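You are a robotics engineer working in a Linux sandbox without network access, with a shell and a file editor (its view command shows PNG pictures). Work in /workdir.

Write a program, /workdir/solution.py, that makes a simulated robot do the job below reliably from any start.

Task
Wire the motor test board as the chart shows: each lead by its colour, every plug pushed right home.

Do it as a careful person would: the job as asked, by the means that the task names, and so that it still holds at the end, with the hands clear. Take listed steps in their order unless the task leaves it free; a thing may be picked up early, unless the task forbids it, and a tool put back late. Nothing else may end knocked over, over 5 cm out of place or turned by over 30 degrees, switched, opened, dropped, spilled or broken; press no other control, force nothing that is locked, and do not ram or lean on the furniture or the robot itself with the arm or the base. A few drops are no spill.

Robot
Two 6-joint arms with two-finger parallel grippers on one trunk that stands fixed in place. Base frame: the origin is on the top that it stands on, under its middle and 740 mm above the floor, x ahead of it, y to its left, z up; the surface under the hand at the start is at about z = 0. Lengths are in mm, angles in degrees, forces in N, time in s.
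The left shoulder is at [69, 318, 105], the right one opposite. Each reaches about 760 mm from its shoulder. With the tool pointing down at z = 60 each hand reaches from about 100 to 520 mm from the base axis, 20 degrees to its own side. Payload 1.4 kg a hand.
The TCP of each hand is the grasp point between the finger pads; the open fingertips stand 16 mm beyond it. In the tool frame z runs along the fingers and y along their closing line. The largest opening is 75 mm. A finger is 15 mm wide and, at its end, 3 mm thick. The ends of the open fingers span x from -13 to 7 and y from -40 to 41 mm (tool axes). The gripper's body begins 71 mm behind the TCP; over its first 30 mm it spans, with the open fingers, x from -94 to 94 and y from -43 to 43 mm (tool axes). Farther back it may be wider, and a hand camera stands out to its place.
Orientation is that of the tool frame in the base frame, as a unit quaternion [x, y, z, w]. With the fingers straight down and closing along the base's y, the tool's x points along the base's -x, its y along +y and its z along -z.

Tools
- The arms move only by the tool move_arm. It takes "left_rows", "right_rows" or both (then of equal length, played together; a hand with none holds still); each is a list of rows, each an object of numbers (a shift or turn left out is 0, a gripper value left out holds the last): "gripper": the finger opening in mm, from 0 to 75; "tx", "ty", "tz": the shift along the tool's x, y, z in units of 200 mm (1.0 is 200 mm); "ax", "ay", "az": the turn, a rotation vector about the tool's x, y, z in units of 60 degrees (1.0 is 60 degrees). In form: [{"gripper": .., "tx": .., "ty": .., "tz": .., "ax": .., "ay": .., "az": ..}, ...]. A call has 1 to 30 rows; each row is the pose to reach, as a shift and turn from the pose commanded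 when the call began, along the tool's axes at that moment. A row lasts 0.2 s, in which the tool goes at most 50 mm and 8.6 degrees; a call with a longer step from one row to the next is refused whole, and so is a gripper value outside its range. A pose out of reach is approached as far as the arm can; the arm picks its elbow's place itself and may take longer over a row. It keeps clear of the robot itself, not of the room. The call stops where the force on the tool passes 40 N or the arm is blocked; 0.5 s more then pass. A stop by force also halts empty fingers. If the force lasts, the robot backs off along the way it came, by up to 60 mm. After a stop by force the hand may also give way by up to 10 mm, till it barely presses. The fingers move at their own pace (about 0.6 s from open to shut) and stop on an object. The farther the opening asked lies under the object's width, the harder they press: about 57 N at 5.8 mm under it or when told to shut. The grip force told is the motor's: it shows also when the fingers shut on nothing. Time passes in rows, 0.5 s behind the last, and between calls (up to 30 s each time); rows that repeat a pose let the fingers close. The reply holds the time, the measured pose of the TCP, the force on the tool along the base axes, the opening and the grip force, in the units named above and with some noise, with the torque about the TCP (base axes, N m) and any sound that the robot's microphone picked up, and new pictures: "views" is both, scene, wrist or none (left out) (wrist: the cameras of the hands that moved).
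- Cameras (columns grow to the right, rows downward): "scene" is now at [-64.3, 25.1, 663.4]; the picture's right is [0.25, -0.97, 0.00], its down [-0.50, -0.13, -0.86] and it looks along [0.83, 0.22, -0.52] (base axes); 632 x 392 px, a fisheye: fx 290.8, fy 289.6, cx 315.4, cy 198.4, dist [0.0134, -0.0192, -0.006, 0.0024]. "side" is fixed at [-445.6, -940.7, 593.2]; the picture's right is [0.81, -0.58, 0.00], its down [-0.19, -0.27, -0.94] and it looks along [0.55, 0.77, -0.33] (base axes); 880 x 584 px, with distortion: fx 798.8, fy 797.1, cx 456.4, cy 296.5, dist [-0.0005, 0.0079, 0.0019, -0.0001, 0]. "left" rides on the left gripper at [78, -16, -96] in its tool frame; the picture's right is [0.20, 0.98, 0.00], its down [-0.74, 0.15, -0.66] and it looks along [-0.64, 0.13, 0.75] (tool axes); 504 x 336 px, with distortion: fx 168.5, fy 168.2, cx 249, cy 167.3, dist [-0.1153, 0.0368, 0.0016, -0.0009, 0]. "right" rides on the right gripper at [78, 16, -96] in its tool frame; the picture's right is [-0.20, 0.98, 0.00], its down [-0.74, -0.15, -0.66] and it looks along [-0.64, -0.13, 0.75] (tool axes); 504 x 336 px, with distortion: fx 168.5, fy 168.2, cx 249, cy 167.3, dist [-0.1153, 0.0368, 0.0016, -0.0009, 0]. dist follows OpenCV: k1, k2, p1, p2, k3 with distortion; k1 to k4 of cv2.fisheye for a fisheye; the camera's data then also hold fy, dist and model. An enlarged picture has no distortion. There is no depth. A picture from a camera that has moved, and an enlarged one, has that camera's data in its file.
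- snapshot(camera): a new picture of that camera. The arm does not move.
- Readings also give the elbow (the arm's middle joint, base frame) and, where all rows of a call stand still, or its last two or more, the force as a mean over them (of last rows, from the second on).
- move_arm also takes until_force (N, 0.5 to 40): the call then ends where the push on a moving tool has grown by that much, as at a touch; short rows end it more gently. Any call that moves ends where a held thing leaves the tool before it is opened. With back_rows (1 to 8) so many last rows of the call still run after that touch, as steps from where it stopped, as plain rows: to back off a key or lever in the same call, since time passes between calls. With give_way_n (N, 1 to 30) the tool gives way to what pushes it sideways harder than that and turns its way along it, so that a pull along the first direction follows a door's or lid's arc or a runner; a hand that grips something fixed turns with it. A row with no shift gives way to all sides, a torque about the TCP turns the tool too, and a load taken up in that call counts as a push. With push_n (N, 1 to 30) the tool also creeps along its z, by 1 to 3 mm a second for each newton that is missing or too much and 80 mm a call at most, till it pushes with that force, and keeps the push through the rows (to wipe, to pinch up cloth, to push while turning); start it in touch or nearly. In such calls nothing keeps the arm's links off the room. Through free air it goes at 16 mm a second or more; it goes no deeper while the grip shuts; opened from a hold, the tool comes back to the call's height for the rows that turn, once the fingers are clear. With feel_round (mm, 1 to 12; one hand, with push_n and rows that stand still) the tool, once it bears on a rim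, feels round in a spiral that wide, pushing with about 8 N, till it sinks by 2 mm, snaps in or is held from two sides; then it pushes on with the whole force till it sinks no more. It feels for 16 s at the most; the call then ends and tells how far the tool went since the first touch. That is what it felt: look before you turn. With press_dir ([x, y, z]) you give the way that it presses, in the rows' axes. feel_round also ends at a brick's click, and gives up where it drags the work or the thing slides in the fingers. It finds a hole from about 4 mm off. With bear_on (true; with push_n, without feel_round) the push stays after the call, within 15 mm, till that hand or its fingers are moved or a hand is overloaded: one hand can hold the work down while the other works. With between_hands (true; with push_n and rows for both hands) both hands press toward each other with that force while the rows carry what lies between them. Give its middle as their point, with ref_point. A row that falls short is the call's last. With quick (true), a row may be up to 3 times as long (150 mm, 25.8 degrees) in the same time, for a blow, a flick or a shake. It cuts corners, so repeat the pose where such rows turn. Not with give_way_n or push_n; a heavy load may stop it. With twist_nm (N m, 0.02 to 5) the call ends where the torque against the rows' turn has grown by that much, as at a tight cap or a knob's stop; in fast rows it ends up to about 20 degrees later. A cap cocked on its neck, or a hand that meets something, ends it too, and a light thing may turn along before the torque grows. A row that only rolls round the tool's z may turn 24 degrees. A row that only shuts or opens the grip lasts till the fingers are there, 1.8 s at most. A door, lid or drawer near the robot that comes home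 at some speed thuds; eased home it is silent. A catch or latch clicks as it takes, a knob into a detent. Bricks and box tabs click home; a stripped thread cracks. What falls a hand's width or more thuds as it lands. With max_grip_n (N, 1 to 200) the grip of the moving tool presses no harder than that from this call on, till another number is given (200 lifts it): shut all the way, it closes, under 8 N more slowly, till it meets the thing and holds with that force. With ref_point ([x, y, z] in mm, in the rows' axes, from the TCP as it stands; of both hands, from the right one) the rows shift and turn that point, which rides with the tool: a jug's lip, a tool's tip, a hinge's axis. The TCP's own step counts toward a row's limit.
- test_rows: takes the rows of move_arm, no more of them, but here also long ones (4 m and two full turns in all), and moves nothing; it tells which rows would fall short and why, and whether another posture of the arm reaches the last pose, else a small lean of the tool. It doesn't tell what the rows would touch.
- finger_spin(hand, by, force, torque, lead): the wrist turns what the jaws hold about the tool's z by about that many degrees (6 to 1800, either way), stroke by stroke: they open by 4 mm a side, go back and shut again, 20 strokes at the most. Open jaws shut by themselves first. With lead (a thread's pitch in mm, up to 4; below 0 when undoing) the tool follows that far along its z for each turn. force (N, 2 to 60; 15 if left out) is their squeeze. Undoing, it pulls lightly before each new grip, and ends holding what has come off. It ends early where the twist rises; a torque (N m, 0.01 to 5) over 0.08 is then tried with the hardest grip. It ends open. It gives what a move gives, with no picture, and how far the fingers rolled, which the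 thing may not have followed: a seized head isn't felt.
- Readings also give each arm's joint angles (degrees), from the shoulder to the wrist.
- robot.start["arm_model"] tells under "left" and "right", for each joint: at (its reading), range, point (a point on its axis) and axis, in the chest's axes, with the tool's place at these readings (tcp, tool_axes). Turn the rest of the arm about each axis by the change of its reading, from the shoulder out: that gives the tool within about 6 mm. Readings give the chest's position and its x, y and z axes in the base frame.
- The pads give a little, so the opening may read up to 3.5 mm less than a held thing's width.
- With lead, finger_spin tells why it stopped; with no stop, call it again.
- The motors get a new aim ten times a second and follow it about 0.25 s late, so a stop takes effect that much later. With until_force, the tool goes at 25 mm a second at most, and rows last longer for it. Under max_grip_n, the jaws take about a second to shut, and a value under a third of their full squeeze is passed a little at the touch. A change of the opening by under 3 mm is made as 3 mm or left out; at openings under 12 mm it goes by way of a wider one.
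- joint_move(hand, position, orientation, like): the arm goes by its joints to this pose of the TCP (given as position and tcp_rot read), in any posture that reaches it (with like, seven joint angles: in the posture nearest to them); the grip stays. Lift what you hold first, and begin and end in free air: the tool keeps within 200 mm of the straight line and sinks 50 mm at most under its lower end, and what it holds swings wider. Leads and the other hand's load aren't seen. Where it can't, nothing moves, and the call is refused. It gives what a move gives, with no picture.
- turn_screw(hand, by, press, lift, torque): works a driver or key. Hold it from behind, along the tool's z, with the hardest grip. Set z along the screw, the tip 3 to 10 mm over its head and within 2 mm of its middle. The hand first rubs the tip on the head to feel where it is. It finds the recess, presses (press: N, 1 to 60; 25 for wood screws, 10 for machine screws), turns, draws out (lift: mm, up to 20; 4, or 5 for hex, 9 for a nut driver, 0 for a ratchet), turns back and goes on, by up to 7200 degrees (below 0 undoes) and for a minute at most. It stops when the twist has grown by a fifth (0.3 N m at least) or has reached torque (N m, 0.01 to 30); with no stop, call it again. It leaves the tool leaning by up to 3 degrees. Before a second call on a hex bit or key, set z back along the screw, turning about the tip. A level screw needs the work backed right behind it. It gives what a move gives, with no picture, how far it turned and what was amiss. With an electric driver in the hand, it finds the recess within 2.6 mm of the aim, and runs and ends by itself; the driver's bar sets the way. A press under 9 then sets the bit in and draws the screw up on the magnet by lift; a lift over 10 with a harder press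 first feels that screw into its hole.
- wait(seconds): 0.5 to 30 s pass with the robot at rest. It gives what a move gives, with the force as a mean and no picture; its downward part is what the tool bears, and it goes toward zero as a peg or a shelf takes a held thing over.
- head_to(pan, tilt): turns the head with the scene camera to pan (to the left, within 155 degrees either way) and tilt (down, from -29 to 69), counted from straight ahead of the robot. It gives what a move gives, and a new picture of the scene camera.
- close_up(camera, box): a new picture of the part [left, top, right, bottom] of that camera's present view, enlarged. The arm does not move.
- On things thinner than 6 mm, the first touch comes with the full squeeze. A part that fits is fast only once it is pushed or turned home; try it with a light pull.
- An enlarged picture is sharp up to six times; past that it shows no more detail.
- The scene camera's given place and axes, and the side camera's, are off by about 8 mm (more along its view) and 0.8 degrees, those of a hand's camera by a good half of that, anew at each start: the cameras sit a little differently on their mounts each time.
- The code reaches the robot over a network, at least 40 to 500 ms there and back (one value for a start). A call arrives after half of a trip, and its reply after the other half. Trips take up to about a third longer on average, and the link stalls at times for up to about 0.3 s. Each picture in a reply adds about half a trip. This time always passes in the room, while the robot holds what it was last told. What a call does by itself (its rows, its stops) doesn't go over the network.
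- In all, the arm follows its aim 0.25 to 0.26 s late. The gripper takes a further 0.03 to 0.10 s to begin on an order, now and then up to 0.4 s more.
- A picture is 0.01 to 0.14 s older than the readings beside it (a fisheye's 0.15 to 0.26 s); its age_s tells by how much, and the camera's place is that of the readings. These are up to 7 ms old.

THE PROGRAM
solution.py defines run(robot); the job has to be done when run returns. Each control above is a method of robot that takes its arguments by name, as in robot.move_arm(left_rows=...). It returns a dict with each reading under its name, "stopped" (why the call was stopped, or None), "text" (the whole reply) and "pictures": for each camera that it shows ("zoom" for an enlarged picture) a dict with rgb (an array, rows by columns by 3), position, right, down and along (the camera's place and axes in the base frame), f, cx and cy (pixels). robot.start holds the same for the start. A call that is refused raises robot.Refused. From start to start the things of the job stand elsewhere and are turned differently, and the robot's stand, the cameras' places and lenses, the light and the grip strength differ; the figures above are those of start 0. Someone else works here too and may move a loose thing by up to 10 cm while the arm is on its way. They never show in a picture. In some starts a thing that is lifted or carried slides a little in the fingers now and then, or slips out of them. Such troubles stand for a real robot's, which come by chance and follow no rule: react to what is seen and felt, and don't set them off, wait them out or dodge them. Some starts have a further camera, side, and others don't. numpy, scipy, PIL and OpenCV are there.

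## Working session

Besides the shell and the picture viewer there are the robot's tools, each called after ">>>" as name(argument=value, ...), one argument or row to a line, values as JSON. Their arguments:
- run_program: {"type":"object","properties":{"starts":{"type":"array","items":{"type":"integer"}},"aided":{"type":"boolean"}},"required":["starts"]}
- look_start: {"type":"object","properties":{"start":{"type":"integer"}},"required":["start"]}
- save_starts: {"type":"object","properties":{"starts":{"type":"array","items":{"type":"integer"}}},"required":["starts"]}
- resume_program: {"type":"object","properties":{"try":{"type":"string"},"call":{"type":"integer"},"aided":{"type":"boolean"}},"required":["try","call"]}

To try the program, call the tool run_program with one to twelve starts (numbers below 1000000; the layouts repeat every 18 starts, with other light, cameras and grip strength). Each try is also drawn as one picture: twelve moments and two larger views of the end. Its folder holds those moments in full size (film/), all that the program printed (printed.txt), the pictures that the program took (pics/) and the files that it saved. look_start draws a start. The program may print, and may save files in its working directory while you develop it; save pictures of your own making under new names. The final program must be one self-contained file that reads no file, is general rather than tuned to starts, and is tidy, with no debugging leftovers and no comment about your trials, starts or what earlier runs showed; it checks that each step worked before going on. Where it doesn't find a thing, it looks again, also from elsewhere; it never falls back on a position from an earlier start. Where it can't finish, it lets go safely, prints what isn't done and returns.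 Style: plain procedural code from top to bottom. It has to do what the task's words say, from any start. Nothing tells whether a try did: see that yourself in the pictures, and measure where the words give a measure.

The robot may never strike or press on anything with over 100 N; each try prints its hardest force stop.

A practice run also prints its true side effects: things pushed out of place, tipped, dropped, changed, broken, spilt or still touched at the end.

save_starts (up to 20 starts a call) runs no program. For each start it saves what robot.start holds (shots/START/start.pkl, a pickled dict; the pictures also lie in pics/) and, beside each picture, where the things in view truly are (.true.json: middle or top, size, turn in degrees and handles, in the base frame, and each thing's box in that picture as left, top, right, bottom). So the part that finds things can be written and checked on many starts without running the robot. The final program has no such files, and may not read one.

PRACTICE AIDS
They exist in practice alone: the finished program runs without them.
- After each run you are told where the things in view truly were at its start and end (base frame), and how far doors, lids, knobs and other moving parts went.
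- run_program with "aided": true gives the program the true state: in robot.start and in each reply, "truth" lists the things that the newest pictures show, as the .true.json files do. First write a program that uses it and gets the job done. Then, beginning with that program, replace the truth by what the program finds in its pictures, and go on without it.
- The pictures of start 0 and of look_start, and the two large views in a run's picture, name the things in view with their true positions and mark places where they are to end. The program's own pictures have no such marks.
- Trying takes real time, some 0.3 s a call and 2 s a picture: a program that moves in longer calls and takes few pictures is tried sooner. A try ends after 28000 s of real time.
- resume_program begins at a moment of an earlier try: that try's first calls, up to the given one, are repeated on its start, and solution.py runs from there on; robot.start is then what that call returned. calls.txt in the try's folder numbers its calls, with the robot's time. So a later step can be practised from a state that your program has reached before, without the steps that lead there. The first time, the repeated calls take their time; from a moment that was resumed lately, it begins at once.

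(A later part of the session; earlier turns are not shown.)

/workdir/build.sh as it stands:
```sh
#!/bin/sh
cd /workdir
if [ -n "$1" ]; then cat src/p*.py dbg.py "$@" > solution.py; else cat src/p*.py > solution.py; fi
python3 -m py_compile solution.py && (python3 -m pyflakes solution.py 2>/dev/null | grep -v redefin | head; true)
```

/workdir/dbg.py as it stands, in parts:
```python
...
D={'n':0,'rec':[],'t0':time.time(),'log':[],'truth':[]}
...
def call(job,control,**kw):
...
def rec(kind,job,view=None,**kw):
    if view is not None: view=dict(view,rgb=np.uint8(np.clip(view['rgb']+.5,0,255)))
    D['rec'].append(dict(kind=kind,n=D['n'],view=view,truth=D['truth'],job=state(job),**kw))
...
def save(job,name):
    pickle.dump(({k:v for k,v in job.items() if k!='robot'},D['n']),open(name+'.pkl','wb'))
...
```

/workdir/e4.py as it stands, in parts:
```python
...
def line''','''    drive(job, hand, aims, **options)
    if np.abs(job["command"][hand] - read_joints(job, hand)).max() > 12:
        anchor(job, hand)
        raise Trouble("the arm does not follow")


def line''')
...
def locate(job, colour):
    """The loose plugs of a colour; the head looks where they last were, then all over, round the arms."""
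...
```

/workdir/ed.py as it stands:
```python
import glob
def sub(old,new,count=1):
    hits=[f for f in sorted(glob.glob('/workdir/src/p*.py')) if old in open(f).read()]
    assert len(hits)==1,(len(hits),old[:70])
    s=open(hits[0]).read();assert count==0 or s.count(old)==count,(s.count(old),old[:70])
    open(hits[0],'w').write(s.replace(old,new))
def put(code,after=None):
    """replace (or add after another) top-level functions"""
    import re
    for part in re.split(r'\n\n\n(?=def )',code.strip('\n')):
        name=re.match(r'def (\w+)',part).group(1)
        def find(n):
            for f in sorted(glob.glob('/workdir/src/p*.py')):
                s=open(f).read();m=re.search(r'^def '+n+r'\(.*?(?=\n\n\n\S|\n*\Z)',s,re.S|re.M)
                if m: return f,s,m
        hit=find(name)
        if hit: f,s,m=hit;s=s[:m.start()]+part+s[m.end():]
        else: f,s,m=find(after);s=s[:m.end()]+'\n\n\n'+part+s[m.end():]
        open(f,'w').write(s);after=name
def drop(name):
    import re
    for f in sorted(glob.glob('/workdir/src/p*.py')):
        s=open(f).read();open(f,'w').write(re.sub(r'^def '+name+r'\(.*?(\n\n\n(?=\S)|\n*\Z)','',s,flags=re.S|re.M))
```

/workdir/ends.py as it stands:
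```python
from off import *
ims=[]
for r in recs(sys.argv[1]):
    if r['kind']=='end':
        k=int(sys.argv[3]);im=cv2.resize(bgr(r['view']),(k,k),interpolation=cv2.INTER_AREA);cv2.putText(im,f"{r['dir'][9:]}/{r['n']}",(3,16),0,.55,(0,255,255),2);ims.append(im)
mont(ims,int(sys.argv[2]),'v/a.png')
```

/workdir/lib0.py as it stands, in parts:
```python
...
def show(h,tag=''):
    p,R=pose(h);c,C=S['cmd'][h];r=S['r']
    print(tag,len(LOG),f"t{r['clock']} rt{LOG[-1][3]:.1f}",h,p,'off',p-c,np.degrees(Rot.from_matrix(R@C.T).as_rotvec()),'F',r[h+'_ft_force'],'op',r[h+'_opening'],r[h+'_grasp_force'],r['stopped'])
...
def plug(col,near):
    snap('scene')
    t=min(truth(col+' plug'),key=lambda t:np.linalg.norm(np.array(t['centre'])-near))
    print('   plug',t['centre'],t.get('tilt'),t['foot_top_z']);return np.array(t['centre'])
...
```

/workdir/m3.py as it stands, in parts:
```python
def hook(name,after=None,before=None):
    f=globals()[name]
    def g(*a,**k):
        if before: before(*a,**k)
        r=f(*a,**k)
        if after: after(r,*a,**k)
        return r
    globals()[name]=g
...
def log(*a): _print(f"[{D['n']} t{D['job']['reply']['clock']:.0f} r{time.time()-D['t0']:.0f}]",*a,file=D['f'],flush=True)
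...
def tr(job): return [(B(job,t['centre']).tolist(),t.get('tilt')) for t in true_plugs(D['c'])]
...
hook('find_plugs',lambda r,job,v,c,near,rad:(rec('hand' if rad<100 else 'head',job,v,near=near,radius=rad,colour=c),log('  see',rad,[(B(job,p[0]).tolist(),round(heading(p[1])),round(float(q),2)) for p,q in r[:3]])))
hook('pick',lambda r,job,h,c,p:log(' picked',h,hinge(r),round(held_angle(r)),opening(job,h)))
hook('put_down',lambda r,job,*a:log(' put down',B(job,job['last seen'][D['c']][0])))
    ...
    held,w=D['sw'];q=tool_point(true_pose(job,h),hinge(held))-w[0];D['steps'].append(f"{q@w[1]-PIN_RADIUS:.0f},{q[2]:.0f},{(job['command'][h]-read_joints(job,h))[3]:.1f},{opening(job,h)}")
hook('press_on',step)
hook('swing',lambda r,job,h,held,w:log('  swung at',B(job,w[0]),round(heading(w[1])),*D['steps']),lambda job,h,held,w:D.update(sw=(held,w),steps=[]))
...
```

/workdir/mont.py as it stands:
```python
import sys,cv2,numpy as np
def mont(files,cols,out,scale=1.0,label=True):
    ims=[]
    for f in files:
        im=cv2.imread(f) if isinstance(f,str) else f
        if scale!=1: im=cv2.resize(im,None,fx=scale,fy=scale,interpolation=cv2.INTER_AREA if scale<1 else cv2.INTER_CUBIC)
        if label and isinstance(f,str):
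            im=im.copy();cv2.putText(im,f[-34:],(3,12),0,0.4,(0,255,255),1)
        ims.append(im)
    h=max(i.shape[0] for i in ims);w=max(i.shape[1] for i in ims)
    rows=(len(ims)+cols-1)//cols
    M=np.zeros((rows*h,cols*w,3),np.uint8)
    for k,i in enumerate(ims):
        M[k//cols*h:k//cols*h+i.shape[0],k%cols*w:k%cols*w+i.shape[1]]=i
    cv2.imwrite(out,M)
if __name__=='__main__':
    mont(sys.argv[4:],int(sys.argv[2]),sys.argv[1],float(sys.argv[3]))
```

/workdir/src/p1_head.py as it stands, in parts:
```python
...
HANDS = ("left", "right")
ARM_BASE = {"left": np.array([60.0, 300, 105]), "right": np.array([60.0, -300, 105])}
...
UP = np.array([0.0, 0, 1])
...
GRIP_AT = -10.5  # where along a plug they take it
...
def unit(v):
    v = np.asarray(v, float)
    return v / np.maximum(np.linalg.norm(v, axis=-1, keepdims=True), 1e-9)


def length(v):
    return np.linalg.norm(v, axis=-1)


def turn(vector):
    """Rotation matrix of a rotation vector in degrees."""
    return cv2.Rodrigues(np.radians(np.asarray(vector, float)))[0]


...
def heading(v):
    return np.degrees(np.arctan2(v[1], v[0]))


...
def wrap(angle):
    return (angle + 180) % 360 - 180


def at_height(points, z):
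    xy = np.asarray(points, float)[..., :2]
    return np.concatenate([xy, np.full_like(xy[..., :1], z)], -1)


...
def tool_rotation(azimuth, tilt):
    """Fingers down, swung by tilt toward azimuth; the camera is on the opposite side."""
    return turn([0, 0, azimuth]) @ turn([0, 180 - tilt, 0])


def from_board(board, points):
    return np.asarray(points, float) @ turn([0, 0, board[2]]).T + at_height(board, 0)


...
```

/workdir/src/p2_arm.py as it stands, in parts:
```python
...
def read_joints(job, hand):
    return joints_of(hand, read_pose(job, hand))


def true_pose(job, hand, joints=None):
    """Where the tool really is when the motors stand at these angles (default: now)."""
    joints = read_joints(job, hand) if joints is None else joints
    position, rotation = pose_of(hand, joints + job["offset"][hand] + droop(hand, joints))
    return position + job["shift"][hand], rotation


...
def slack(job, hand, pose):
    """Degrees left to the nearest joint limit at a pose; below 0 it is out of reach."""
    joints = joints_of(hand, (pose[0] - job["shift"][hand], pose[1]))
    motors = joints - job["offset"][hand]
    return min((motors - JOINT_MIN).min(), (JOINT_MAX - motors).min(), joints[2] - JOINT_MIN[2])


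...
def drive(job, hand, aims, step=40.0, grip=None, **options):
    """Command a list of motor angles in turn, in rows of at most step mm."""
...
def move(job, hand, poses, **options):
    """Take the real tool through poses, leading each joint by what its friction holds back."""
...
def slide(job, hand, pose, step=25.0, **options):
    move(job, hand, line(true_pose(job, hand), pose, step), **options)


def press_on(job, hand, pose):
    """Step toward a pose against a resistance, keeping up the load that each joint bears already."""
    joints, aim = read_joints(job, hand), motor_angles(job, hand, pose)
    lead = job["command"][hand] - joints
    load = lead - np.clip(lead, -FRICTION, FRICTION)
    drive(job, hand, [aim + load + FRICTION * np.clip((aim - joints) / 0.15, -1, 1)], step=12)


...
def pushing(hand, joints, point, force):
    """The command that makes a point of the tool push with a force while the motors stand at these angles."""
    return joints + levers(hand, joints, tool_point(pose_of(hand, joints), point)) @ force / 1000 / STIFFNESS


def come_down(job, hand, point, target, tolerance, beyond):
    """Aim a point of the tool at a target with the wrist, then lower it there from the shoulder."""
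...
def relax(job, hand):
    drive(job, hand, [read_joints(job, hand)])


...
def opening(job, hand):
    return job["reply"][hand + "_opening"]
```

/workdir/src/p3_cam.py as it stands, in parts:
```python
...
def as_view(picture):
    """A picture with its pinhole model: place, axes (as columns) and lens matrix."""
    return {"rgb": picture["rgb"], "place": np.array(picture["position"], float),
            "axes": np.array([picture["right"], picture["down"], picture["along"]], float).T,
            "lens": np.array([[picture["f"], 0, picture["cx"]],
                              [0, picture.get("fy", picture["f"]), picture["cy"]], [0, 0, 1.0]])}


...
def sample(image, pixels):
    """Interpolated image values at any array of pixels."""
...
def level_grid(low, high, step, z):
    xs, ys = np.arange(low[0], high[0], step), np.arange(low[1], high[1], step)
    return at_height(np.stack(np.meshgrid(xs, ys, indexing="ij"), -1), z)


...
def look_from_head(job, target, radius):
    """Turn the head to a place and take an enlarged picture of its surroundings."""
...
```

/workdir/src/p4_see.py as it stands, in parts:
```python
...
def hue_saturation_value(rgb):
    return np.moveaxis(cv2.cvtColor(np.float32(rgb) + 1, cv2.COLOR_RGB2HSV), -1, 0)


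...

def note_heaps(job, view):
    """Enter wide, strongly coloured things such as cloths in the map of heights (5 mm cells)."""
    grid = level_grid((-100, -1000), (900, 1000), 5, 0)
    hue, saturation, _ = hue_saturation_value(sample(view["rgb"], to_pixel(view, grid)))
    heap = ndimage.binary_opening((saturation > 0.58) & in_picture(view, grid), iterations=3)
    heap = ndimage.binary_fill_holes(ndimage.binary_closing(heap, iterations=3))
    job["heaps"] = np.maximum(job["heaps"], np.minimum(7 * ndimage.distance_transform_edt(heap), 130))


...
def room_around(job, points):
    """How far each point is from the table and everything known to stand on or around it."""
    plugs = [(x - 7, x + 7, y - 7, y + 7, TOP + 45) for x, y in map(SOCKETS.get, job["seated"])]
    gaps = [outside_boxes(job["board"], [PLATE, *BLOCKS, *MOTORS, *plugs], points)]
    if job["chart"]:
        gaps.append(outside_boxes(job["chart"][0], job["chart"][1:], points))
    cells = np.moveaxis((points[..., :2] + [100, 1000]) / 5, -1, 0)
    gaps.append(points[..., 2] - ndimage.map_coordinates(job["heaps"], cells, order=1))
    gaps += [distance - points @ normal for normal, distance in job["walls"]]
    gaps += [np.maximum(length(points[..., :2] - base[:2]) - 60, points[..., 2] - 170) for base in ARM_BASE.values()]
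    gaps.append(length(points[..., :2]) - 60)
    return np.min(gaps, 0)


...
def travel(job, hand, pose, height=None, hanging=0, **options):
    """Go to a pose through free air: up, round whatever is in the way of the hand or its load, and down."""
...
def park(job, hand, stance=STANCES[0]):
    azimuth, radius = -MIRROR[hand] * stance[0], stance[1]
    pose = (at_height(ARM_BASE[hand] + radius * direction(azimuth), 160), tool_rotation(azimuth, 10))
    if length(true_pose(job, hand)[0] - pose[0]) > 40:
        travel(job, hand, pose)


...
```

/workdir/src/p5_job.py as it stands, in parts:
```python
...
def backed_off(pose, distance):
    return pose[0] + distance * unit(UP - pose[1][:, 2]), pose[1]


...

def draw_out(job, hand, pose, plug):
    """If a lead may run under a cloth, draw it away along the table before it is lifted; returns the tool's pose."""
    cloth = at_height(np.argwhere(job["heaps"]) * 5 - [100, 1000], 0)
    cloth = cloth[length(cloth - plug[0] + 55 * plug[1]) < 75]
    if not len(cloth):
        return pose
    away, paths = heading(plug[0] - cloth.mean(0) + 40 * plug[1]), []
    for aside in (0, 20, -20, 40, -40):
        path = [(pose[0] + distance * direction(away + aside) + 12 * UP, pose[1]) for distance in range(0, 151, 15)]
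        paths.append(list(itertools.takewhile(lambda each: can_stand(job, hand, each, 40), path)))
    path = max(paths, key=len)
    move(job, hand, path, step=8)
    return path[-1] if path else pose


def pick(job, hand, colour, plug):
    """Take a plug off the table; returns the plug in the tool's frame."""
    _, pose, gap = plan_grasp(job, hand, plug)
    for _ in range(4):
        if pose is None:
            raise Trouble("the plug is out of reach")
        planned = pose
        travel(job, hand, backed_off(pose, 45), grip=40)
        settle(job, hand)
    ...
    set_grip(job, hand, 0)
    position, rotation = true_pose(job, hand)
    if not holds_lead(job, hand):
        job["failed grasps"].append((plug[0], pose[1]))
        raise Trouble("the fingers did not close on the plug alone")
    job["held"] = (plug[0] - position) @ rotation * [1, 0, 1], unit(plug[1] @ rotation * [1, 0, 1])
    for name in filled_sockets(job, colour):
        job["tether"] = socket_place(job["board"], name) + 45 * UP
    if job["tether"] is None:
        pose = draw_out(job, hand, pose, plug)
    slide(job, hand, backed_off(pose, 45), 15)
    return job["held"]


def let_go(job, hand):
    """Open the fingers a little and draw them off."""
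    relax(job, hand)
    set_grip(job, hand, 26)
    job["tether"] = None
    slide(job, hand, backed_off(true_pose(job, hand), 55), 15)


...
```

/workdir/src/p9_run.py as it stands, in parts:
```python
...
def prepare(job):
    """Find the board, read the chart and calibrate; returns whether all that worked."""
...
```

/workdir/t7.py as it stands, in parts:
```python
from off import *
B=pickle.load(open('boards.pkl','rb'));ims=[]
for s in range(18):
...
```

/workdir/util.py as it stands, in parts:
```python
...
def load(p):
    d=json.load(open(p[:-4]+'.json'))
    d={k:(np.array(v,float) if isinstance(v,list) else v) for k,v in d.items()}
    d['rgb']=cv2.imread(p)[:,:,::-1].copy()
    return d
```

View /workdir/v/a.png

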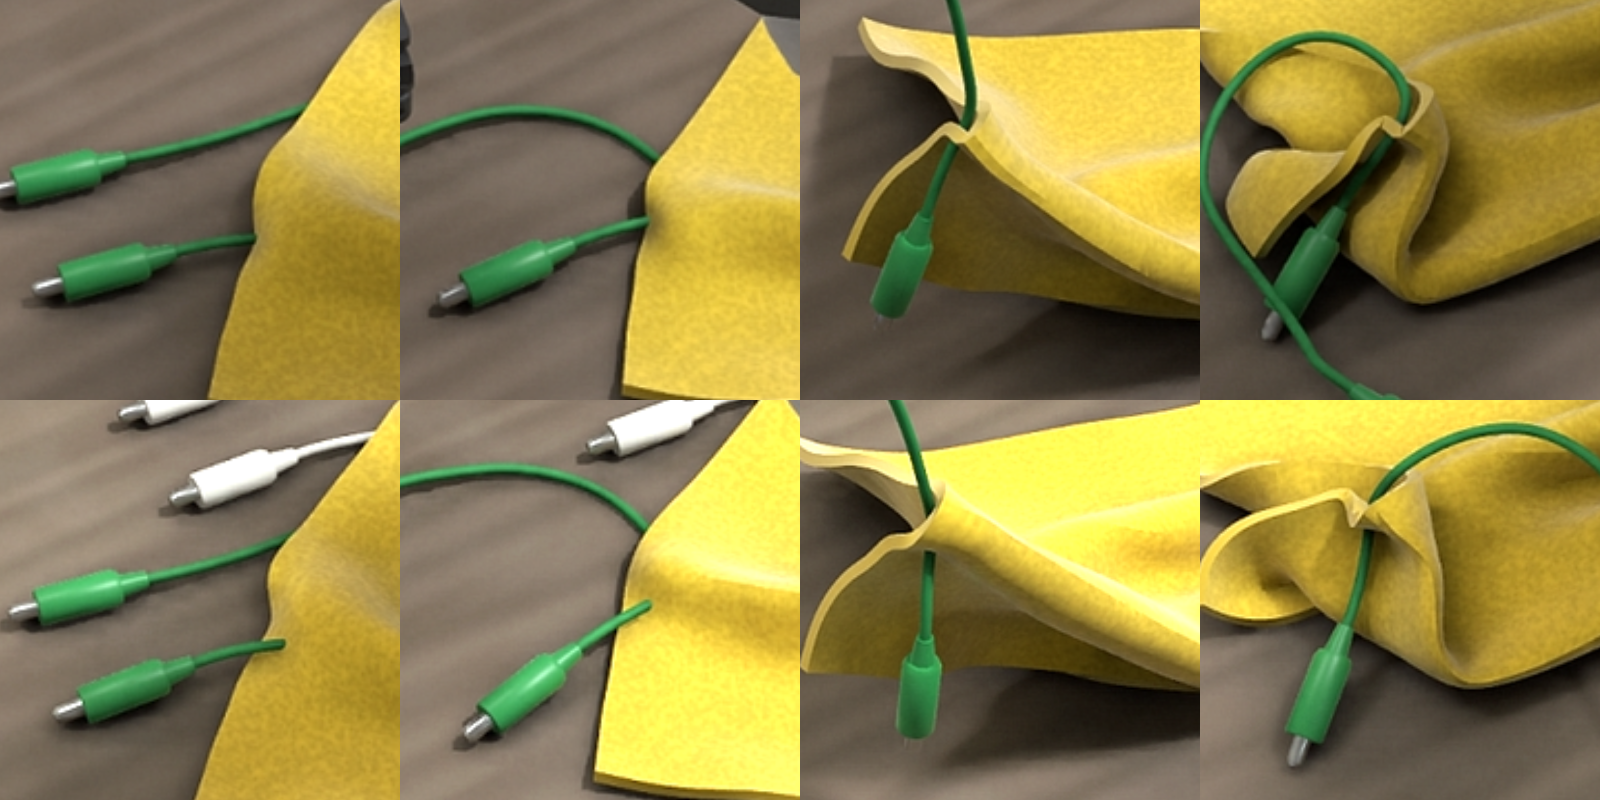

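```bash
cd /workdir
cat > e1.py <<'EOF'
from ed import *
drop('draw_out')
sub('''    if job["tether"] is None:
        pose = draw_out(job, hand, pose, plug)
    slide(job, hand, backed_off(pose, 45), 15)
''','''    slide(job, hand, backed_off(pose, lift), 15)
''')
sub("def pick(job, hand, colour, plug):","def pick(job, hand, colour, plug, lift=45):")
put('''
def heap_height(job, points):
    return ndimage.map_coordinates(job["heaps"], np.moveaxis((points[..., :2] + [100, 1000]) / 5, -1, 0), order=1)
''',after='note_heaps')
sub('''    cells = np.moveaxis((points[..., :2] + [100, 1000]) / 5, -1, 0)
    gaps.append(points[..., 2] - ndimage.map_coordinates(job["heaps"], cells, order=1))
''','''    gaps.append(points[..., 2] - heap_height(job, points))
''')
open('src/p6_cloth.py','w').write('''
# ---------------------------------------------------------------- a lead caught in a cloth

def find_snag(job, plugs):
    """Where a lead runs into a cloth close behind one of its two plugs, or None."""
    behind = [middle - distance * unit(at_height(way, 0)) for distance in range(25, 76, 5) for middle, way in plugs]
    covered = [place for place in behind if heap_height(job, place[None])[0] > 0]
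    return at_height(covered[0], 0) if covered and len(plugs) == 2 else None


def draw_out(job, hand, colour, plug, snag, way):
    """Draw a plug along the table until its lead lies straight from a snag."""
    pick(job, hand, colour, plug, 14)
    position, rotation = true_pose(job, hand)
    spins = np.clip(wrap(heading(way) - heading(plug[1])), -60, 60) * np.linspace(1, -0.5, 7)
    poses = [(at_height(snag + 195 * way, position[2]), turn(spin * UP) @ rotation) for spin in spins]
    position, rotation = next((pose for pose in poses if slack(job, hand, pose) > 2), poses[4])
    move(job, hand, line(true_pose(job, hand), (position, rotation)) + [(position - 10 * UP, rotation)], step=12)
    let_go(job, hand)
    job["last seen"][colour] = [position]


def pull_free(job, hand, colour, plug, snag, way):
    """Pull a lead out of a cloth while the other hand holds the cloth down."""
    holder = HANDS[hand == "left"]
    pick(job, hand, colour, plug, 14)
    tip, spot = np.array([1.0, 0, 16]), snag - 22 * way
    rotation = tool_rotation(heading(spot - ARM_BASE[holder]), 14)
    travel(job, holder, (spot + 45 * UP - rotation @ tip, rotation), grip=8)
    come_down(job, holder, tip, spot, 3, 4)
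    job["busy"] = hand
    try:
        drive(job, holder, [pushing(holder, read_joints(job, holder), tip, -20 * UP)], step=8)
        position, rotation = true_pose(job, hand)
        for distance in range(20, 161, 20):
            press_on(job, hand, (position + distance * way, rotation))
    finally:
        relax(job, holder)
        slide(job, holder, backed_off(true_pose(job, holder), 60), 15)
        park(job, holder)
''')
EOF
python3 e1.py; cat > m8.py <<'EOF'
def step(r,job,h,p): pass
def main(job):
    D['job']=job;D['f']=open('log.txt','w');D['c']=c='green'
    if not job['wiring']: prepare(job)
    call(job,'wait',seconds=.5);save(job,f"job{D['n']}")
    spot=from_board(job['board'],[60,-390,0])
    def pic(*a): rec('end',job,look_from_head(job,spot,190))
    pic()
    plugs=locate(job,c);snag=find_snag(job,plugs);log('snag',snag,[length(p[0]-snag) for p in plugs])
    way=unit(at_height(ARM_BASE['left']-snag,0));job['busy']='right'
    draw_out(job,'right',c,max(plugs,key=lambda p:length(p[0]-snag)),snag,way);park(job,'right');pic()
    call(job,'wait',seconds=.5);save(job,f"job{D['n']}")
    plugs=locate(job,c);job['busy']='left';D['k']=0
    def st(r,job,h,p):
        log('  pull',(true_pose(job,h)[0]-p[0])@way//1,np.array(job['reply']['left_ft_force'])@way//1,np.array(job['reply']['right_ft_force']),opening(job,h),tr(job));D['k']+=1
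        if D['k'] in(2,4,8): pic()
    hook('press_on',st)
    pull_free(job,'left',c,max(plugs,key=lambda p:length(p[0]-snag)),snag,way);pic()
    let_go(job,'left')
EOF
sed -i "s/hook('pick',lambda r,job,h,c,p:/hook('pick',lambda r,job,h,c,p,*a:/; s/^hook('press_on',step)/hook('press_on',lambda *a:'swing' in [f.name for f in traceback.extract_stack()] and step(*a))/" m3.py
./build.sh m3.py m8.py
```

```text
(no output)
```

>>> run_program(
  starts=[8,10,14,16],
  aided=true,
)

```text
start 8: the program ran to its end; ended at 162 s after 116 calls; force stops 0; side effects: patch green b is still touched; picture: runs/036_start8/film.png
truly, at the start (base frame, mm): red lead middle [198.0, 600.0, 3.0]; red plug middle [148.0, 531.0, 6.0], turned -22.0 degrees; red plug middle [187.0, 516.0, 6.0], turned 159.0 degrees; black lead middle [396.0, 502.0, 3.0]; black plug middle [333.0, 446.0, 6.0], turned -34.0 degrees; black plug middle [368.0, 423.0, 6.0], turned 147.0 degrees; blue lead middle [543.0, 522.0, 3.0]; blue plug middle [494.0, 453.0, 6.0], turned -22.0 degrees; blue plug middle [533.0, 438.0, 6.0], turned 159.0 degrees; yellow lead middle [508.0, 610.0, 3.0]; yellow plug middle [454.0, 546.0, 6.0], turned -26.0 degrees; yellow plug middle [492.0, 527.0, 6.0], turned 155.0 degrees; green lead middle [404.0, -451.0, 4.0]; green plug middle [427.0, -371.0, 7.0], turned -99.0 degrees; green plug middle [466.0, -392.0, 6.0], turned 149.0 degrees; white lead middle [419.0, -383.0, 3.0]
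truly, at the end (base frame, mm): red lead middle [198.0, 600.0, 3.0]; red plug middle [148.0, 531.0, 6.0], turned -22.0 degrees; red plug middle [187.0, 516.0, 6.0], turned 159.0 degrees; black lead middle [396.0, 502.0, 3.0]; black plug middle [333.0, 446.0, 6.0], turned -34.0 degrees; black plug middle [368.0, 423.0, 6.0], turned 147.0 degrees; blue lead middle [543.0, 522.0, 3.0]; blue plug middle [494.0, 453.0, 6.0], turned -22.0 degrees; blue plug middle [533.0, 438.0, 6.0], turned 159.0 degrees; yellow lead middle [508.0, 610.0, 3.0]; yellow plug middle [454.0, 546.0, 6.0], turned -26.0 degrees; yellow plug middle [492.0, 527.0, 6.0], turned 155.0 degrees; green lead middle [378.0, -336.0, 5.0]; green plug middle [356.0, -304.0, 7.0], turned -152.0 degrees; green plug middle [324.0, -244.0, 8.0], turned -135.0 degrees; white lead middle [387.0, -371.0, 3.0]
g(holder, read_joints(job, holder), tip, -20 * UP)], step=8)
                        ~~~~~~~^^^^^^^^^^^^^^^^^^^^^^^^^^^^^^^^^^^^^^^^^^^^^^^^^
  File "solution.py", line 1805, in g
    if after: after(r,*a,**k)
              ~~~~~^^^^^^^^^^
  File "solution.py", line 1839, in <lambda>
    hook('pushing',lambda r,h,j,p,f:D['steps'].append(f"{TOP-tool_point(true_pose(D['job'],h),p)[2]:.1f}/{D['job']['reply'][h+'_ft_force'][2]:.0f}"))
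                                    ~^^^^^^^^^
KeyError: 'steps'

start 10: the program ran to its end; ended at 211 s after 118 calls; force stops 0; side effects: patch green b is still touched; picture: runs/036_start10/film.png
truly, at the start (base frame, mm): red lead middle [122.0, 686.0, 3.0]; red plug middle [103.0, 604.0, 6.0], turned 1.0 degrees; red plug middle [145.0, 605.0, 6.0], turned -178.0 degrees; black lead middle [267.0, 716.0, 3.0]; black plug middle [238.0, 636.0, 6.0], turned -7.0 degrees; black plug middle [280.0, 632.0, 6.0], turned 175.0 degrees; blue lead middle [370.0, 630.0, 3.0]; blue plug middle [317.0, 564.0, 6.0], turned -25.0 degrees; blue plug middle [355.0, 547.0, 6.0], turned 156.0 degrees; yellow lead middle [451.0, 638.0, 3.0]; yellow plug middle [424.0, 558.0, 6.0], turned -5.0 degrees; yellow plug middle [465.0, 555.0, 6.0], turned 176.0 degrees; green lead middle [430.0, -394.0, 4.0]; green plug middle [423.0, -307.0, 8.0], turned -59.0 degrees; green plug middle [471.0, -322.0, 6.0], turned 166.0 degrees; white lead middle [587.0, -361.0, 3.0]
truly, at the end (base frame, mm): red lead middle [122.0, 686.0, 3.0]; red plug middle [103.0, 604.0, 6.0], turned 1.0 degrees; red plug middle [145.0, 605.0, 6.0], turned -178.0 degrees; black lead middle [267.0, 716.0, 3.0]; black plug middle [238.0, 636.0, 6.0], turned -7.0 degrees; black plug middle [280.0, 632.0, 6.0], turned 175.0 degrees; blue lead middle [370.0, 630.0, 3.0]; blue plug middle [317.0, 564.0, 6.0], turned -25.0 degrees; blue plug middle [355.0, 547.0, 6.0], turned 156.0 degrees; yellow lead middle [451.0, 638.0, 3.0]; yellow plug middle [424.0, 558.0, 6.0], turned -5.0 degrees; yellow plug middle [465.0, 555.0, 6.0], turned 176.0 degrees; green lead middle [427.0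, -298.0, 5.0]; green plug middle [387.0, -270.0, 8.0], turned -141.0 degrees; green plug middle [357.0, -228.0, 7.0], turned 42.0 degrees; white lead middle [587.0, -361.0, 3.0]
g(holder, read_joints(job, holder), tip, -20 * UP)], step=8)
                        ~~~~~~~^^^^^^^^^^^^^^^^^^^^^^^^^^^^^^^^^^^^^^^^^^^^^^^^^
  File "solution.py", line 1805, in g
    if after: after(r,*a,**k)
              ~~~~~^^^^^^^^^^
  File "solution.py", line 1839, in <lambda>
    hook('pushing',lambda r,h,j,p,f:D['steps'].append(f"{TOP-tool_point(true_pose(D['job'],h),p)[2]:.1f}/{D['job']['reply'][h+'_ft_force'][2]:.0f}"))
                                    ~^^^^^^^^^
KeyError: 'steps'

start 14: the program ran to its end; ended at 144 s after 107 calls; force stops 0; side effects: patch green b is still touched; picture: runs/036_start14/film.png
truly, at the start (base frame, mm): red lead middle [251.0, 738.0, 3.0]; red plug middle [218.0, 660.0, 6.0], turned -9.0 degrees; red plug middle [259.0, 654.0, 6.0], turned 172.0 degrees; black lead middle [336.0, 682.0, 3.0]; black plug middle [318.0, 601.0, 6.0], turned -2.0 degrees; black plug middle [360.0, 599.0, 6.0], turned 179.0 degrees; blue lead middle [409.0, 765.0, 3.0]; blue plug middle [369.0, 691.0, 6.0], turned -14.0 degrees; blue plug middle [410.0, 681.0, 6.0], turned 167.0 degrees; yellow lead middle [551.0, 766.0, 3.0]; yellow plug middle [507.0, 694.0, 6.0], turned -17.0 degrees; yellow plug middle [548.0, 682.0, 6.0], turned 164.0 degrees; green lead middle [385.0, -259.0, 3.0]; green plug middle [397.0, -177.0, 7.0], turned -89.0 degrees; green plug middle [437.0, -191.0, 6.0], turned -25.0 degrees; white lead middle [558.0, -299.0, 3.0]
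truly, at the end (base frame, mm): red lead middle [251.0, 738.0, 3.0]; red plug middle [218.0, 660.0, 6.0], turned -9.0 degrees; red plug middle [259.0, 654.0, 6.0], turned 172.0 degrees; black lead middle [336.0, 682.0, 3.0]; black plug middle [318.0, 601.0, 6.0], turned -2.0 degrees; black plug middle [360.0, 599.0, 6.0], turned 179.0 degrees; blue lead middle [409.0, 765.0, 3.0]; blue plug middle [369.0, 691.0, 6.0], turned -14.0 degrees; blue plug middle [410.0, 681.0, 6.0], turned 167.0 degrees; yellow lead middle [551.0, 766.0, 3.0]; yellow plug middle [507.0, 694.0, 6.0], turned -17.0 degrees; yellow plug middle [548.0, 682.0, 6.0], turned 164.0 degrees; green lead middle [315.0, -127.0, 3.0]; green plug middle [281.0, -63.0, 7.0], turned -154.0 degrees; green plug middle [288.0, -42.0, 6.0], turned -160.0 degrees; white lead middle [558.0, -299.0, 3.0]
ree(job,'left',c,max(plugs,key=lambda p:length(p[0]-snag)),snag,way);pic()
    ~~~~~~~~~^^^^^^^^^^^^^^^^^^^^^^^^^^^^^^^^^^^^^^^^^^^^^^^^^^^^^^^^^^^^^^^^^
  File "solution.py", line 1576, in pull_free
    pick(job, hand, colour, plug, 14)
    ~~~~^^^^^^^^^^^^^^^^^^^^^^^^^^^^^
  File "solution.py", line 1804, in g
    r=f(*a,**k)
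  File "solution.py", line 1182, in pick
    raise Trouble("the fingers did not close on the plug alone")
<run_path>.Trouble: the fingers did not close on the plug alone

start 16: the program ran to its end; ended at 170 s after 117 calls; force stops 0; side effects: patch green b is still touched; picture: runs/036_start16/film.png
truly, at the start (base frame, mm): red lead middle [146.0, 707.0, 4.0]; red plug middle [117.0, 626.0, 6.0], turned 173.0 degrees; red plug middle [159.0, 624.0, 6.0], turned 177.0 degrees; black lead middle [203.0, 699.0, 3.0]; black plug middle [230.0, 619.0, 6.0], turned -140.0 degrees; black plug middle [266.0, 642.0, 6.0], turned -147.0 degrees; blue lead middle [383.0, 635.0, 3.0]; blue plug middle [329.0, 571.0, 6.0], turned -26.0 degrees; blue plug middle [367.0, 553.0, 6.0], turned 155.0 degrees; yellow lead middle [495.0, 581.0, 3.0]; yellow plug middle [485.0, 497.0, 6.0], turned 7.0 degrees; yellow plug middle [527.0, 503.0, 6.0], turned -172.0 degrees; green lead middle [367.0, -369.0, 3.0]; green plug middle [375.0, -285.0, 7.0], turned -70.0 degrees; green plug middle [415.0, -300.0, 6.0], turned 159.0 degrees; white lead middle [552.0, -370.0, 3.0]
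truly, at the end (base frame, mm): red lead middle [146.0, 707.0, 4.0]; red plug middle [117.0, 626.0, 6.0], turned 173.0 degrees; red plug middle [159.0, 624.0, 6.0], turned 177.0 degrees; black lead middle [203.0, 699.0, 3.0]; black plug middle [230.0, 619.0, 6.0], turned -140.0 degrees; black plug middle [266.0, 642.0, 6.0], turned -147.0 degrees; blue lead middle [383.0, 635.0, 3.0]; blue plug middle [329.0, 571.0, 6.0], turned -26.0 degrees; blue plug middle [367.0, 553.0, 6.0], turned 155.0 degrees; yellow lead middle [495.0, 581.0, 3.0]; yellow plug middle [485.0, 497.0, 6.0], turned 7.0 degrees; yellow plug middle [527.0, 503.0, 6.0], turned -172.0 degrees; green lead middle [333.0, -251.0, 4.0]; green plug middle [302.0, -203.0, 7.0], turned -145.0 degrees; green plug middle [288.0, -164.0, 7.0], turned -140.0 degrees; white lead middle [552.0, -370.0, 3.0]
g(holder, read_joints(job, holder), tip, -20 * UP)], step=8)
                        ~~~~~~~^^^^^^^^^^^^^^^^^^^^^^^^^^^^^^^^^^^^^^^^^^^^^^^^^
  File "solution.py", line 1805, in g
    if after: after(r,*a,**k)
              ~~~~~^^^^^^^^^^
  File "solution.py", line 1839, in <lambda>
    hook('pushing',lambda r,h,j,p,f:D['steps'].append(f"{TOP-tool_point(true_pose(D['job'],h),p)[2]:.1f}/{D['job']['reply'][h+'_ft_force'][2]:.0f}"))
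                                    ~^^^^^^^^^
KeyError: 'steps'
```

```bash
cd /workdir && grep -h -E "snag|pull|picked|!!|>>" runs/036*/log.txt | sed -E 's/ t[0-9]+ r[0-9]+\]//; s/\[\(\[.*//; s/ +/ /g' | cut -c1-160; python3 ends.py 036 6 270
```

```text
[85 snag [ 420.9 -346.7 0. ] [np.float64(35.521039656394095), np.float64(52.656664716202954)]
[94 picked right [-1.5 -0. 7.9] 65 10.6
[112 picked left [ 3.9 0. 15.5] 127 9.9
[118 !! g(holder, read_joints(job, holder), tip, -20 * UP)], step=8)
[82 snag [ 368.4 -223. 0. ] [np.float64(50.52223393623016), np.float64(71.3182717903999)]
[90 picked right [-1.9 0. 6.8] 80 9.9
[107 !! ree(job,'left',c,max(plugs,key=lambda p:length(p[0]-snag)),snag,way);pic()
 File "solution.py", line 1576, in pull_free
[82 snag [ 357.3 -324.5 0. ] [np.float64(40.43817972774063), np.float64(57.67693619331509)]
[90 picked right [-1.6 -0. 8.9] 65 10.5
[111 picked left [-12.6 0. 19. ] 108 10.1
[117 !! g(holder, read_joints(job, holder), tip, -20 * UP)], step=8)
[82 snag [ 399.3 -398. 0. ] [np.float64(61.54007121619023), np.float64(40.67894316921434)]
[90 picked right [-2.8 0. 11.7] 65 10.2
[110 picked left [-13.9 -0. 22.9] 125 10.5
[116 !! g(holder, read_joints(job, holder), tip, -20 * UP)], step=8)
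```

View /workdir/v/a.png

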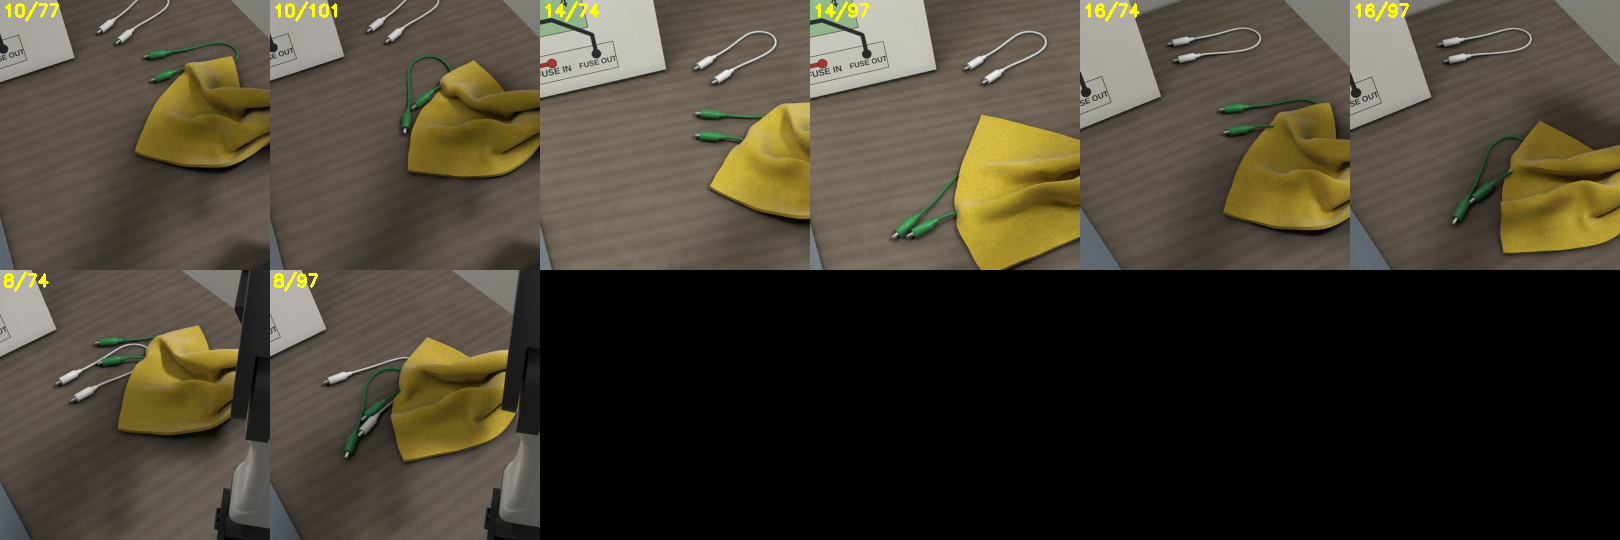

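```bash
cd /workdir && ls runs/036_start14/film; python3 - <<'EOF'
import cv2,glob,numpy as np
from mont import mont
ims=[]
for s in(14,16):
    F=sorted(glob.glob(f'runs/036_start{s}/pics/*scene.png'));
    for n in('073','096'):
        im=cv2.imread(f'runs/036_start{s}/pics/{n}_scene.png');ims.append(cv2.resize(im[110:290,230:450],None,fx=1.8,fy=1.8))
mont(ims,4,'v/a.png')
EOF
```

```text
00_0s.png
01_11s.png
02_16s.png
03_34s.png
04_53s.png
05_69s.png
06_89s.png
07_94s.png
08_101s.png
09_110s.png
10_130s.png
11_144s.png[ WARN:0@0.008] global loadsave.cpp:275 findDecoder imread_('runs/036_start14/pics/073_scene.png'): can't open/read file: check file path/integrity
Traceback (most recent call last):
  File "<stdin>", line 7, in <module>
TypeError: 'NoneType' object is not subscriptable
```

View /workdir/v/a.png

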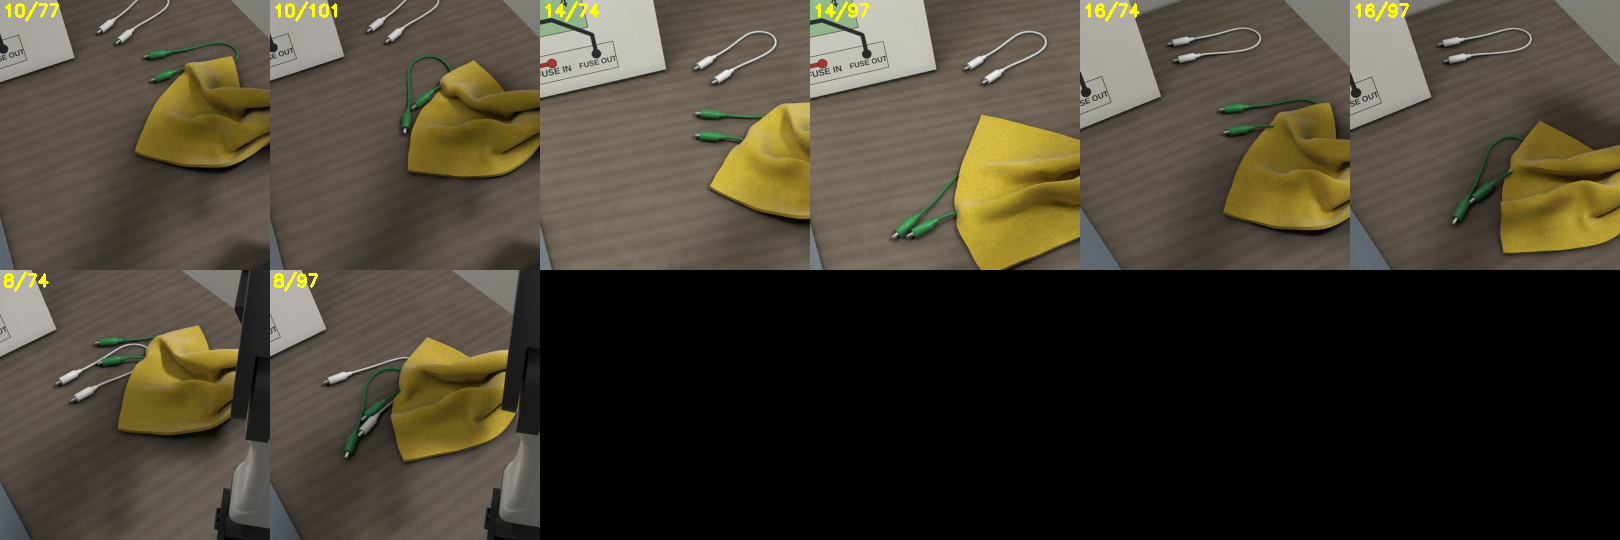

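```bash
cd /workdir && cat util.py | head -20; cat > cloth.py <<'EOF'
# python3 cloth.py RUN : top views of the yellow cloth at start and end, with centroid shift
from off import *
B=pickle.load(open('boards.pkl','rb'));ims=[]
for d in sorted(sum((glob.glob(f'runs/{a}*') for a in sys.argv[1:]),[])):
    b=B[int(d.split('start')[1])%18];g=level_grid((b[0]-260,b[1]-700),(b[0]+220,b[1]-200),2.5,12)[::-1,::-1];C=[]
    F=sorted(glob.glob(d+'/pics/*_scene.png'),key=lambda f:int(f.split('/')[-1].split('_')[0]))
    import json
    F=[f for f in F if abs(wrap(heading(load(f)['along'])-heading(g[100,100]+[64,-25,0])))<30] if len(F)<60 else [f for f in F[:25]+F[-60:] if abs(wrap(heading(load(f)['along'])-heading(g[100,100]+[64,-25,0])))<30]
    for f in(F[0],F[-1]):
        p=load(f);v=as_view(p);rays=((g-v['place'])@v['axes']).reshape(1,-1,3)
        u=cv2.fisheye.projectPoints(rays,np.zeros(3),np.zeros(3),v['lens'],np.array(p['dist'],float))[0].reshape(g.shape[:2]+(2,))
        im=sample(p['rgb'],u);h,s,_=hue_saturation_value(im);m=ndimage.binary_opening((s>.55)&(abs(h-45)<15),iterations=3);C.append(g[m].mean(0)[:2])
        im=im[...,::-1].copy()
        if len(C)==1: cs=cv2.findContours(np.uint8(m),0,1)[0]
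        else: cv2.drawContours(im,cs,-1,(255,0,255),1)
        cv2.putText(im,d[5:] if len(C)==1 else f'{(C[1]-C[0]).round()}',(3,16),0,.5,(0,255,255),2);ims.append(im)
mont(ims,8,'v/a.png')
EOF
python3 cloth.py 035 036
```

```text
import json,cv2,numpy as np
def load(p):
    d=json.load(open(p[:-4]+'.json'))
    d={k:(np.array(v,float) if isinstance(v,list) else v) for k,v in d.items()}
    d['rgb']=cv2.imread(p)[:,:,::-1].copy()
    return d
```

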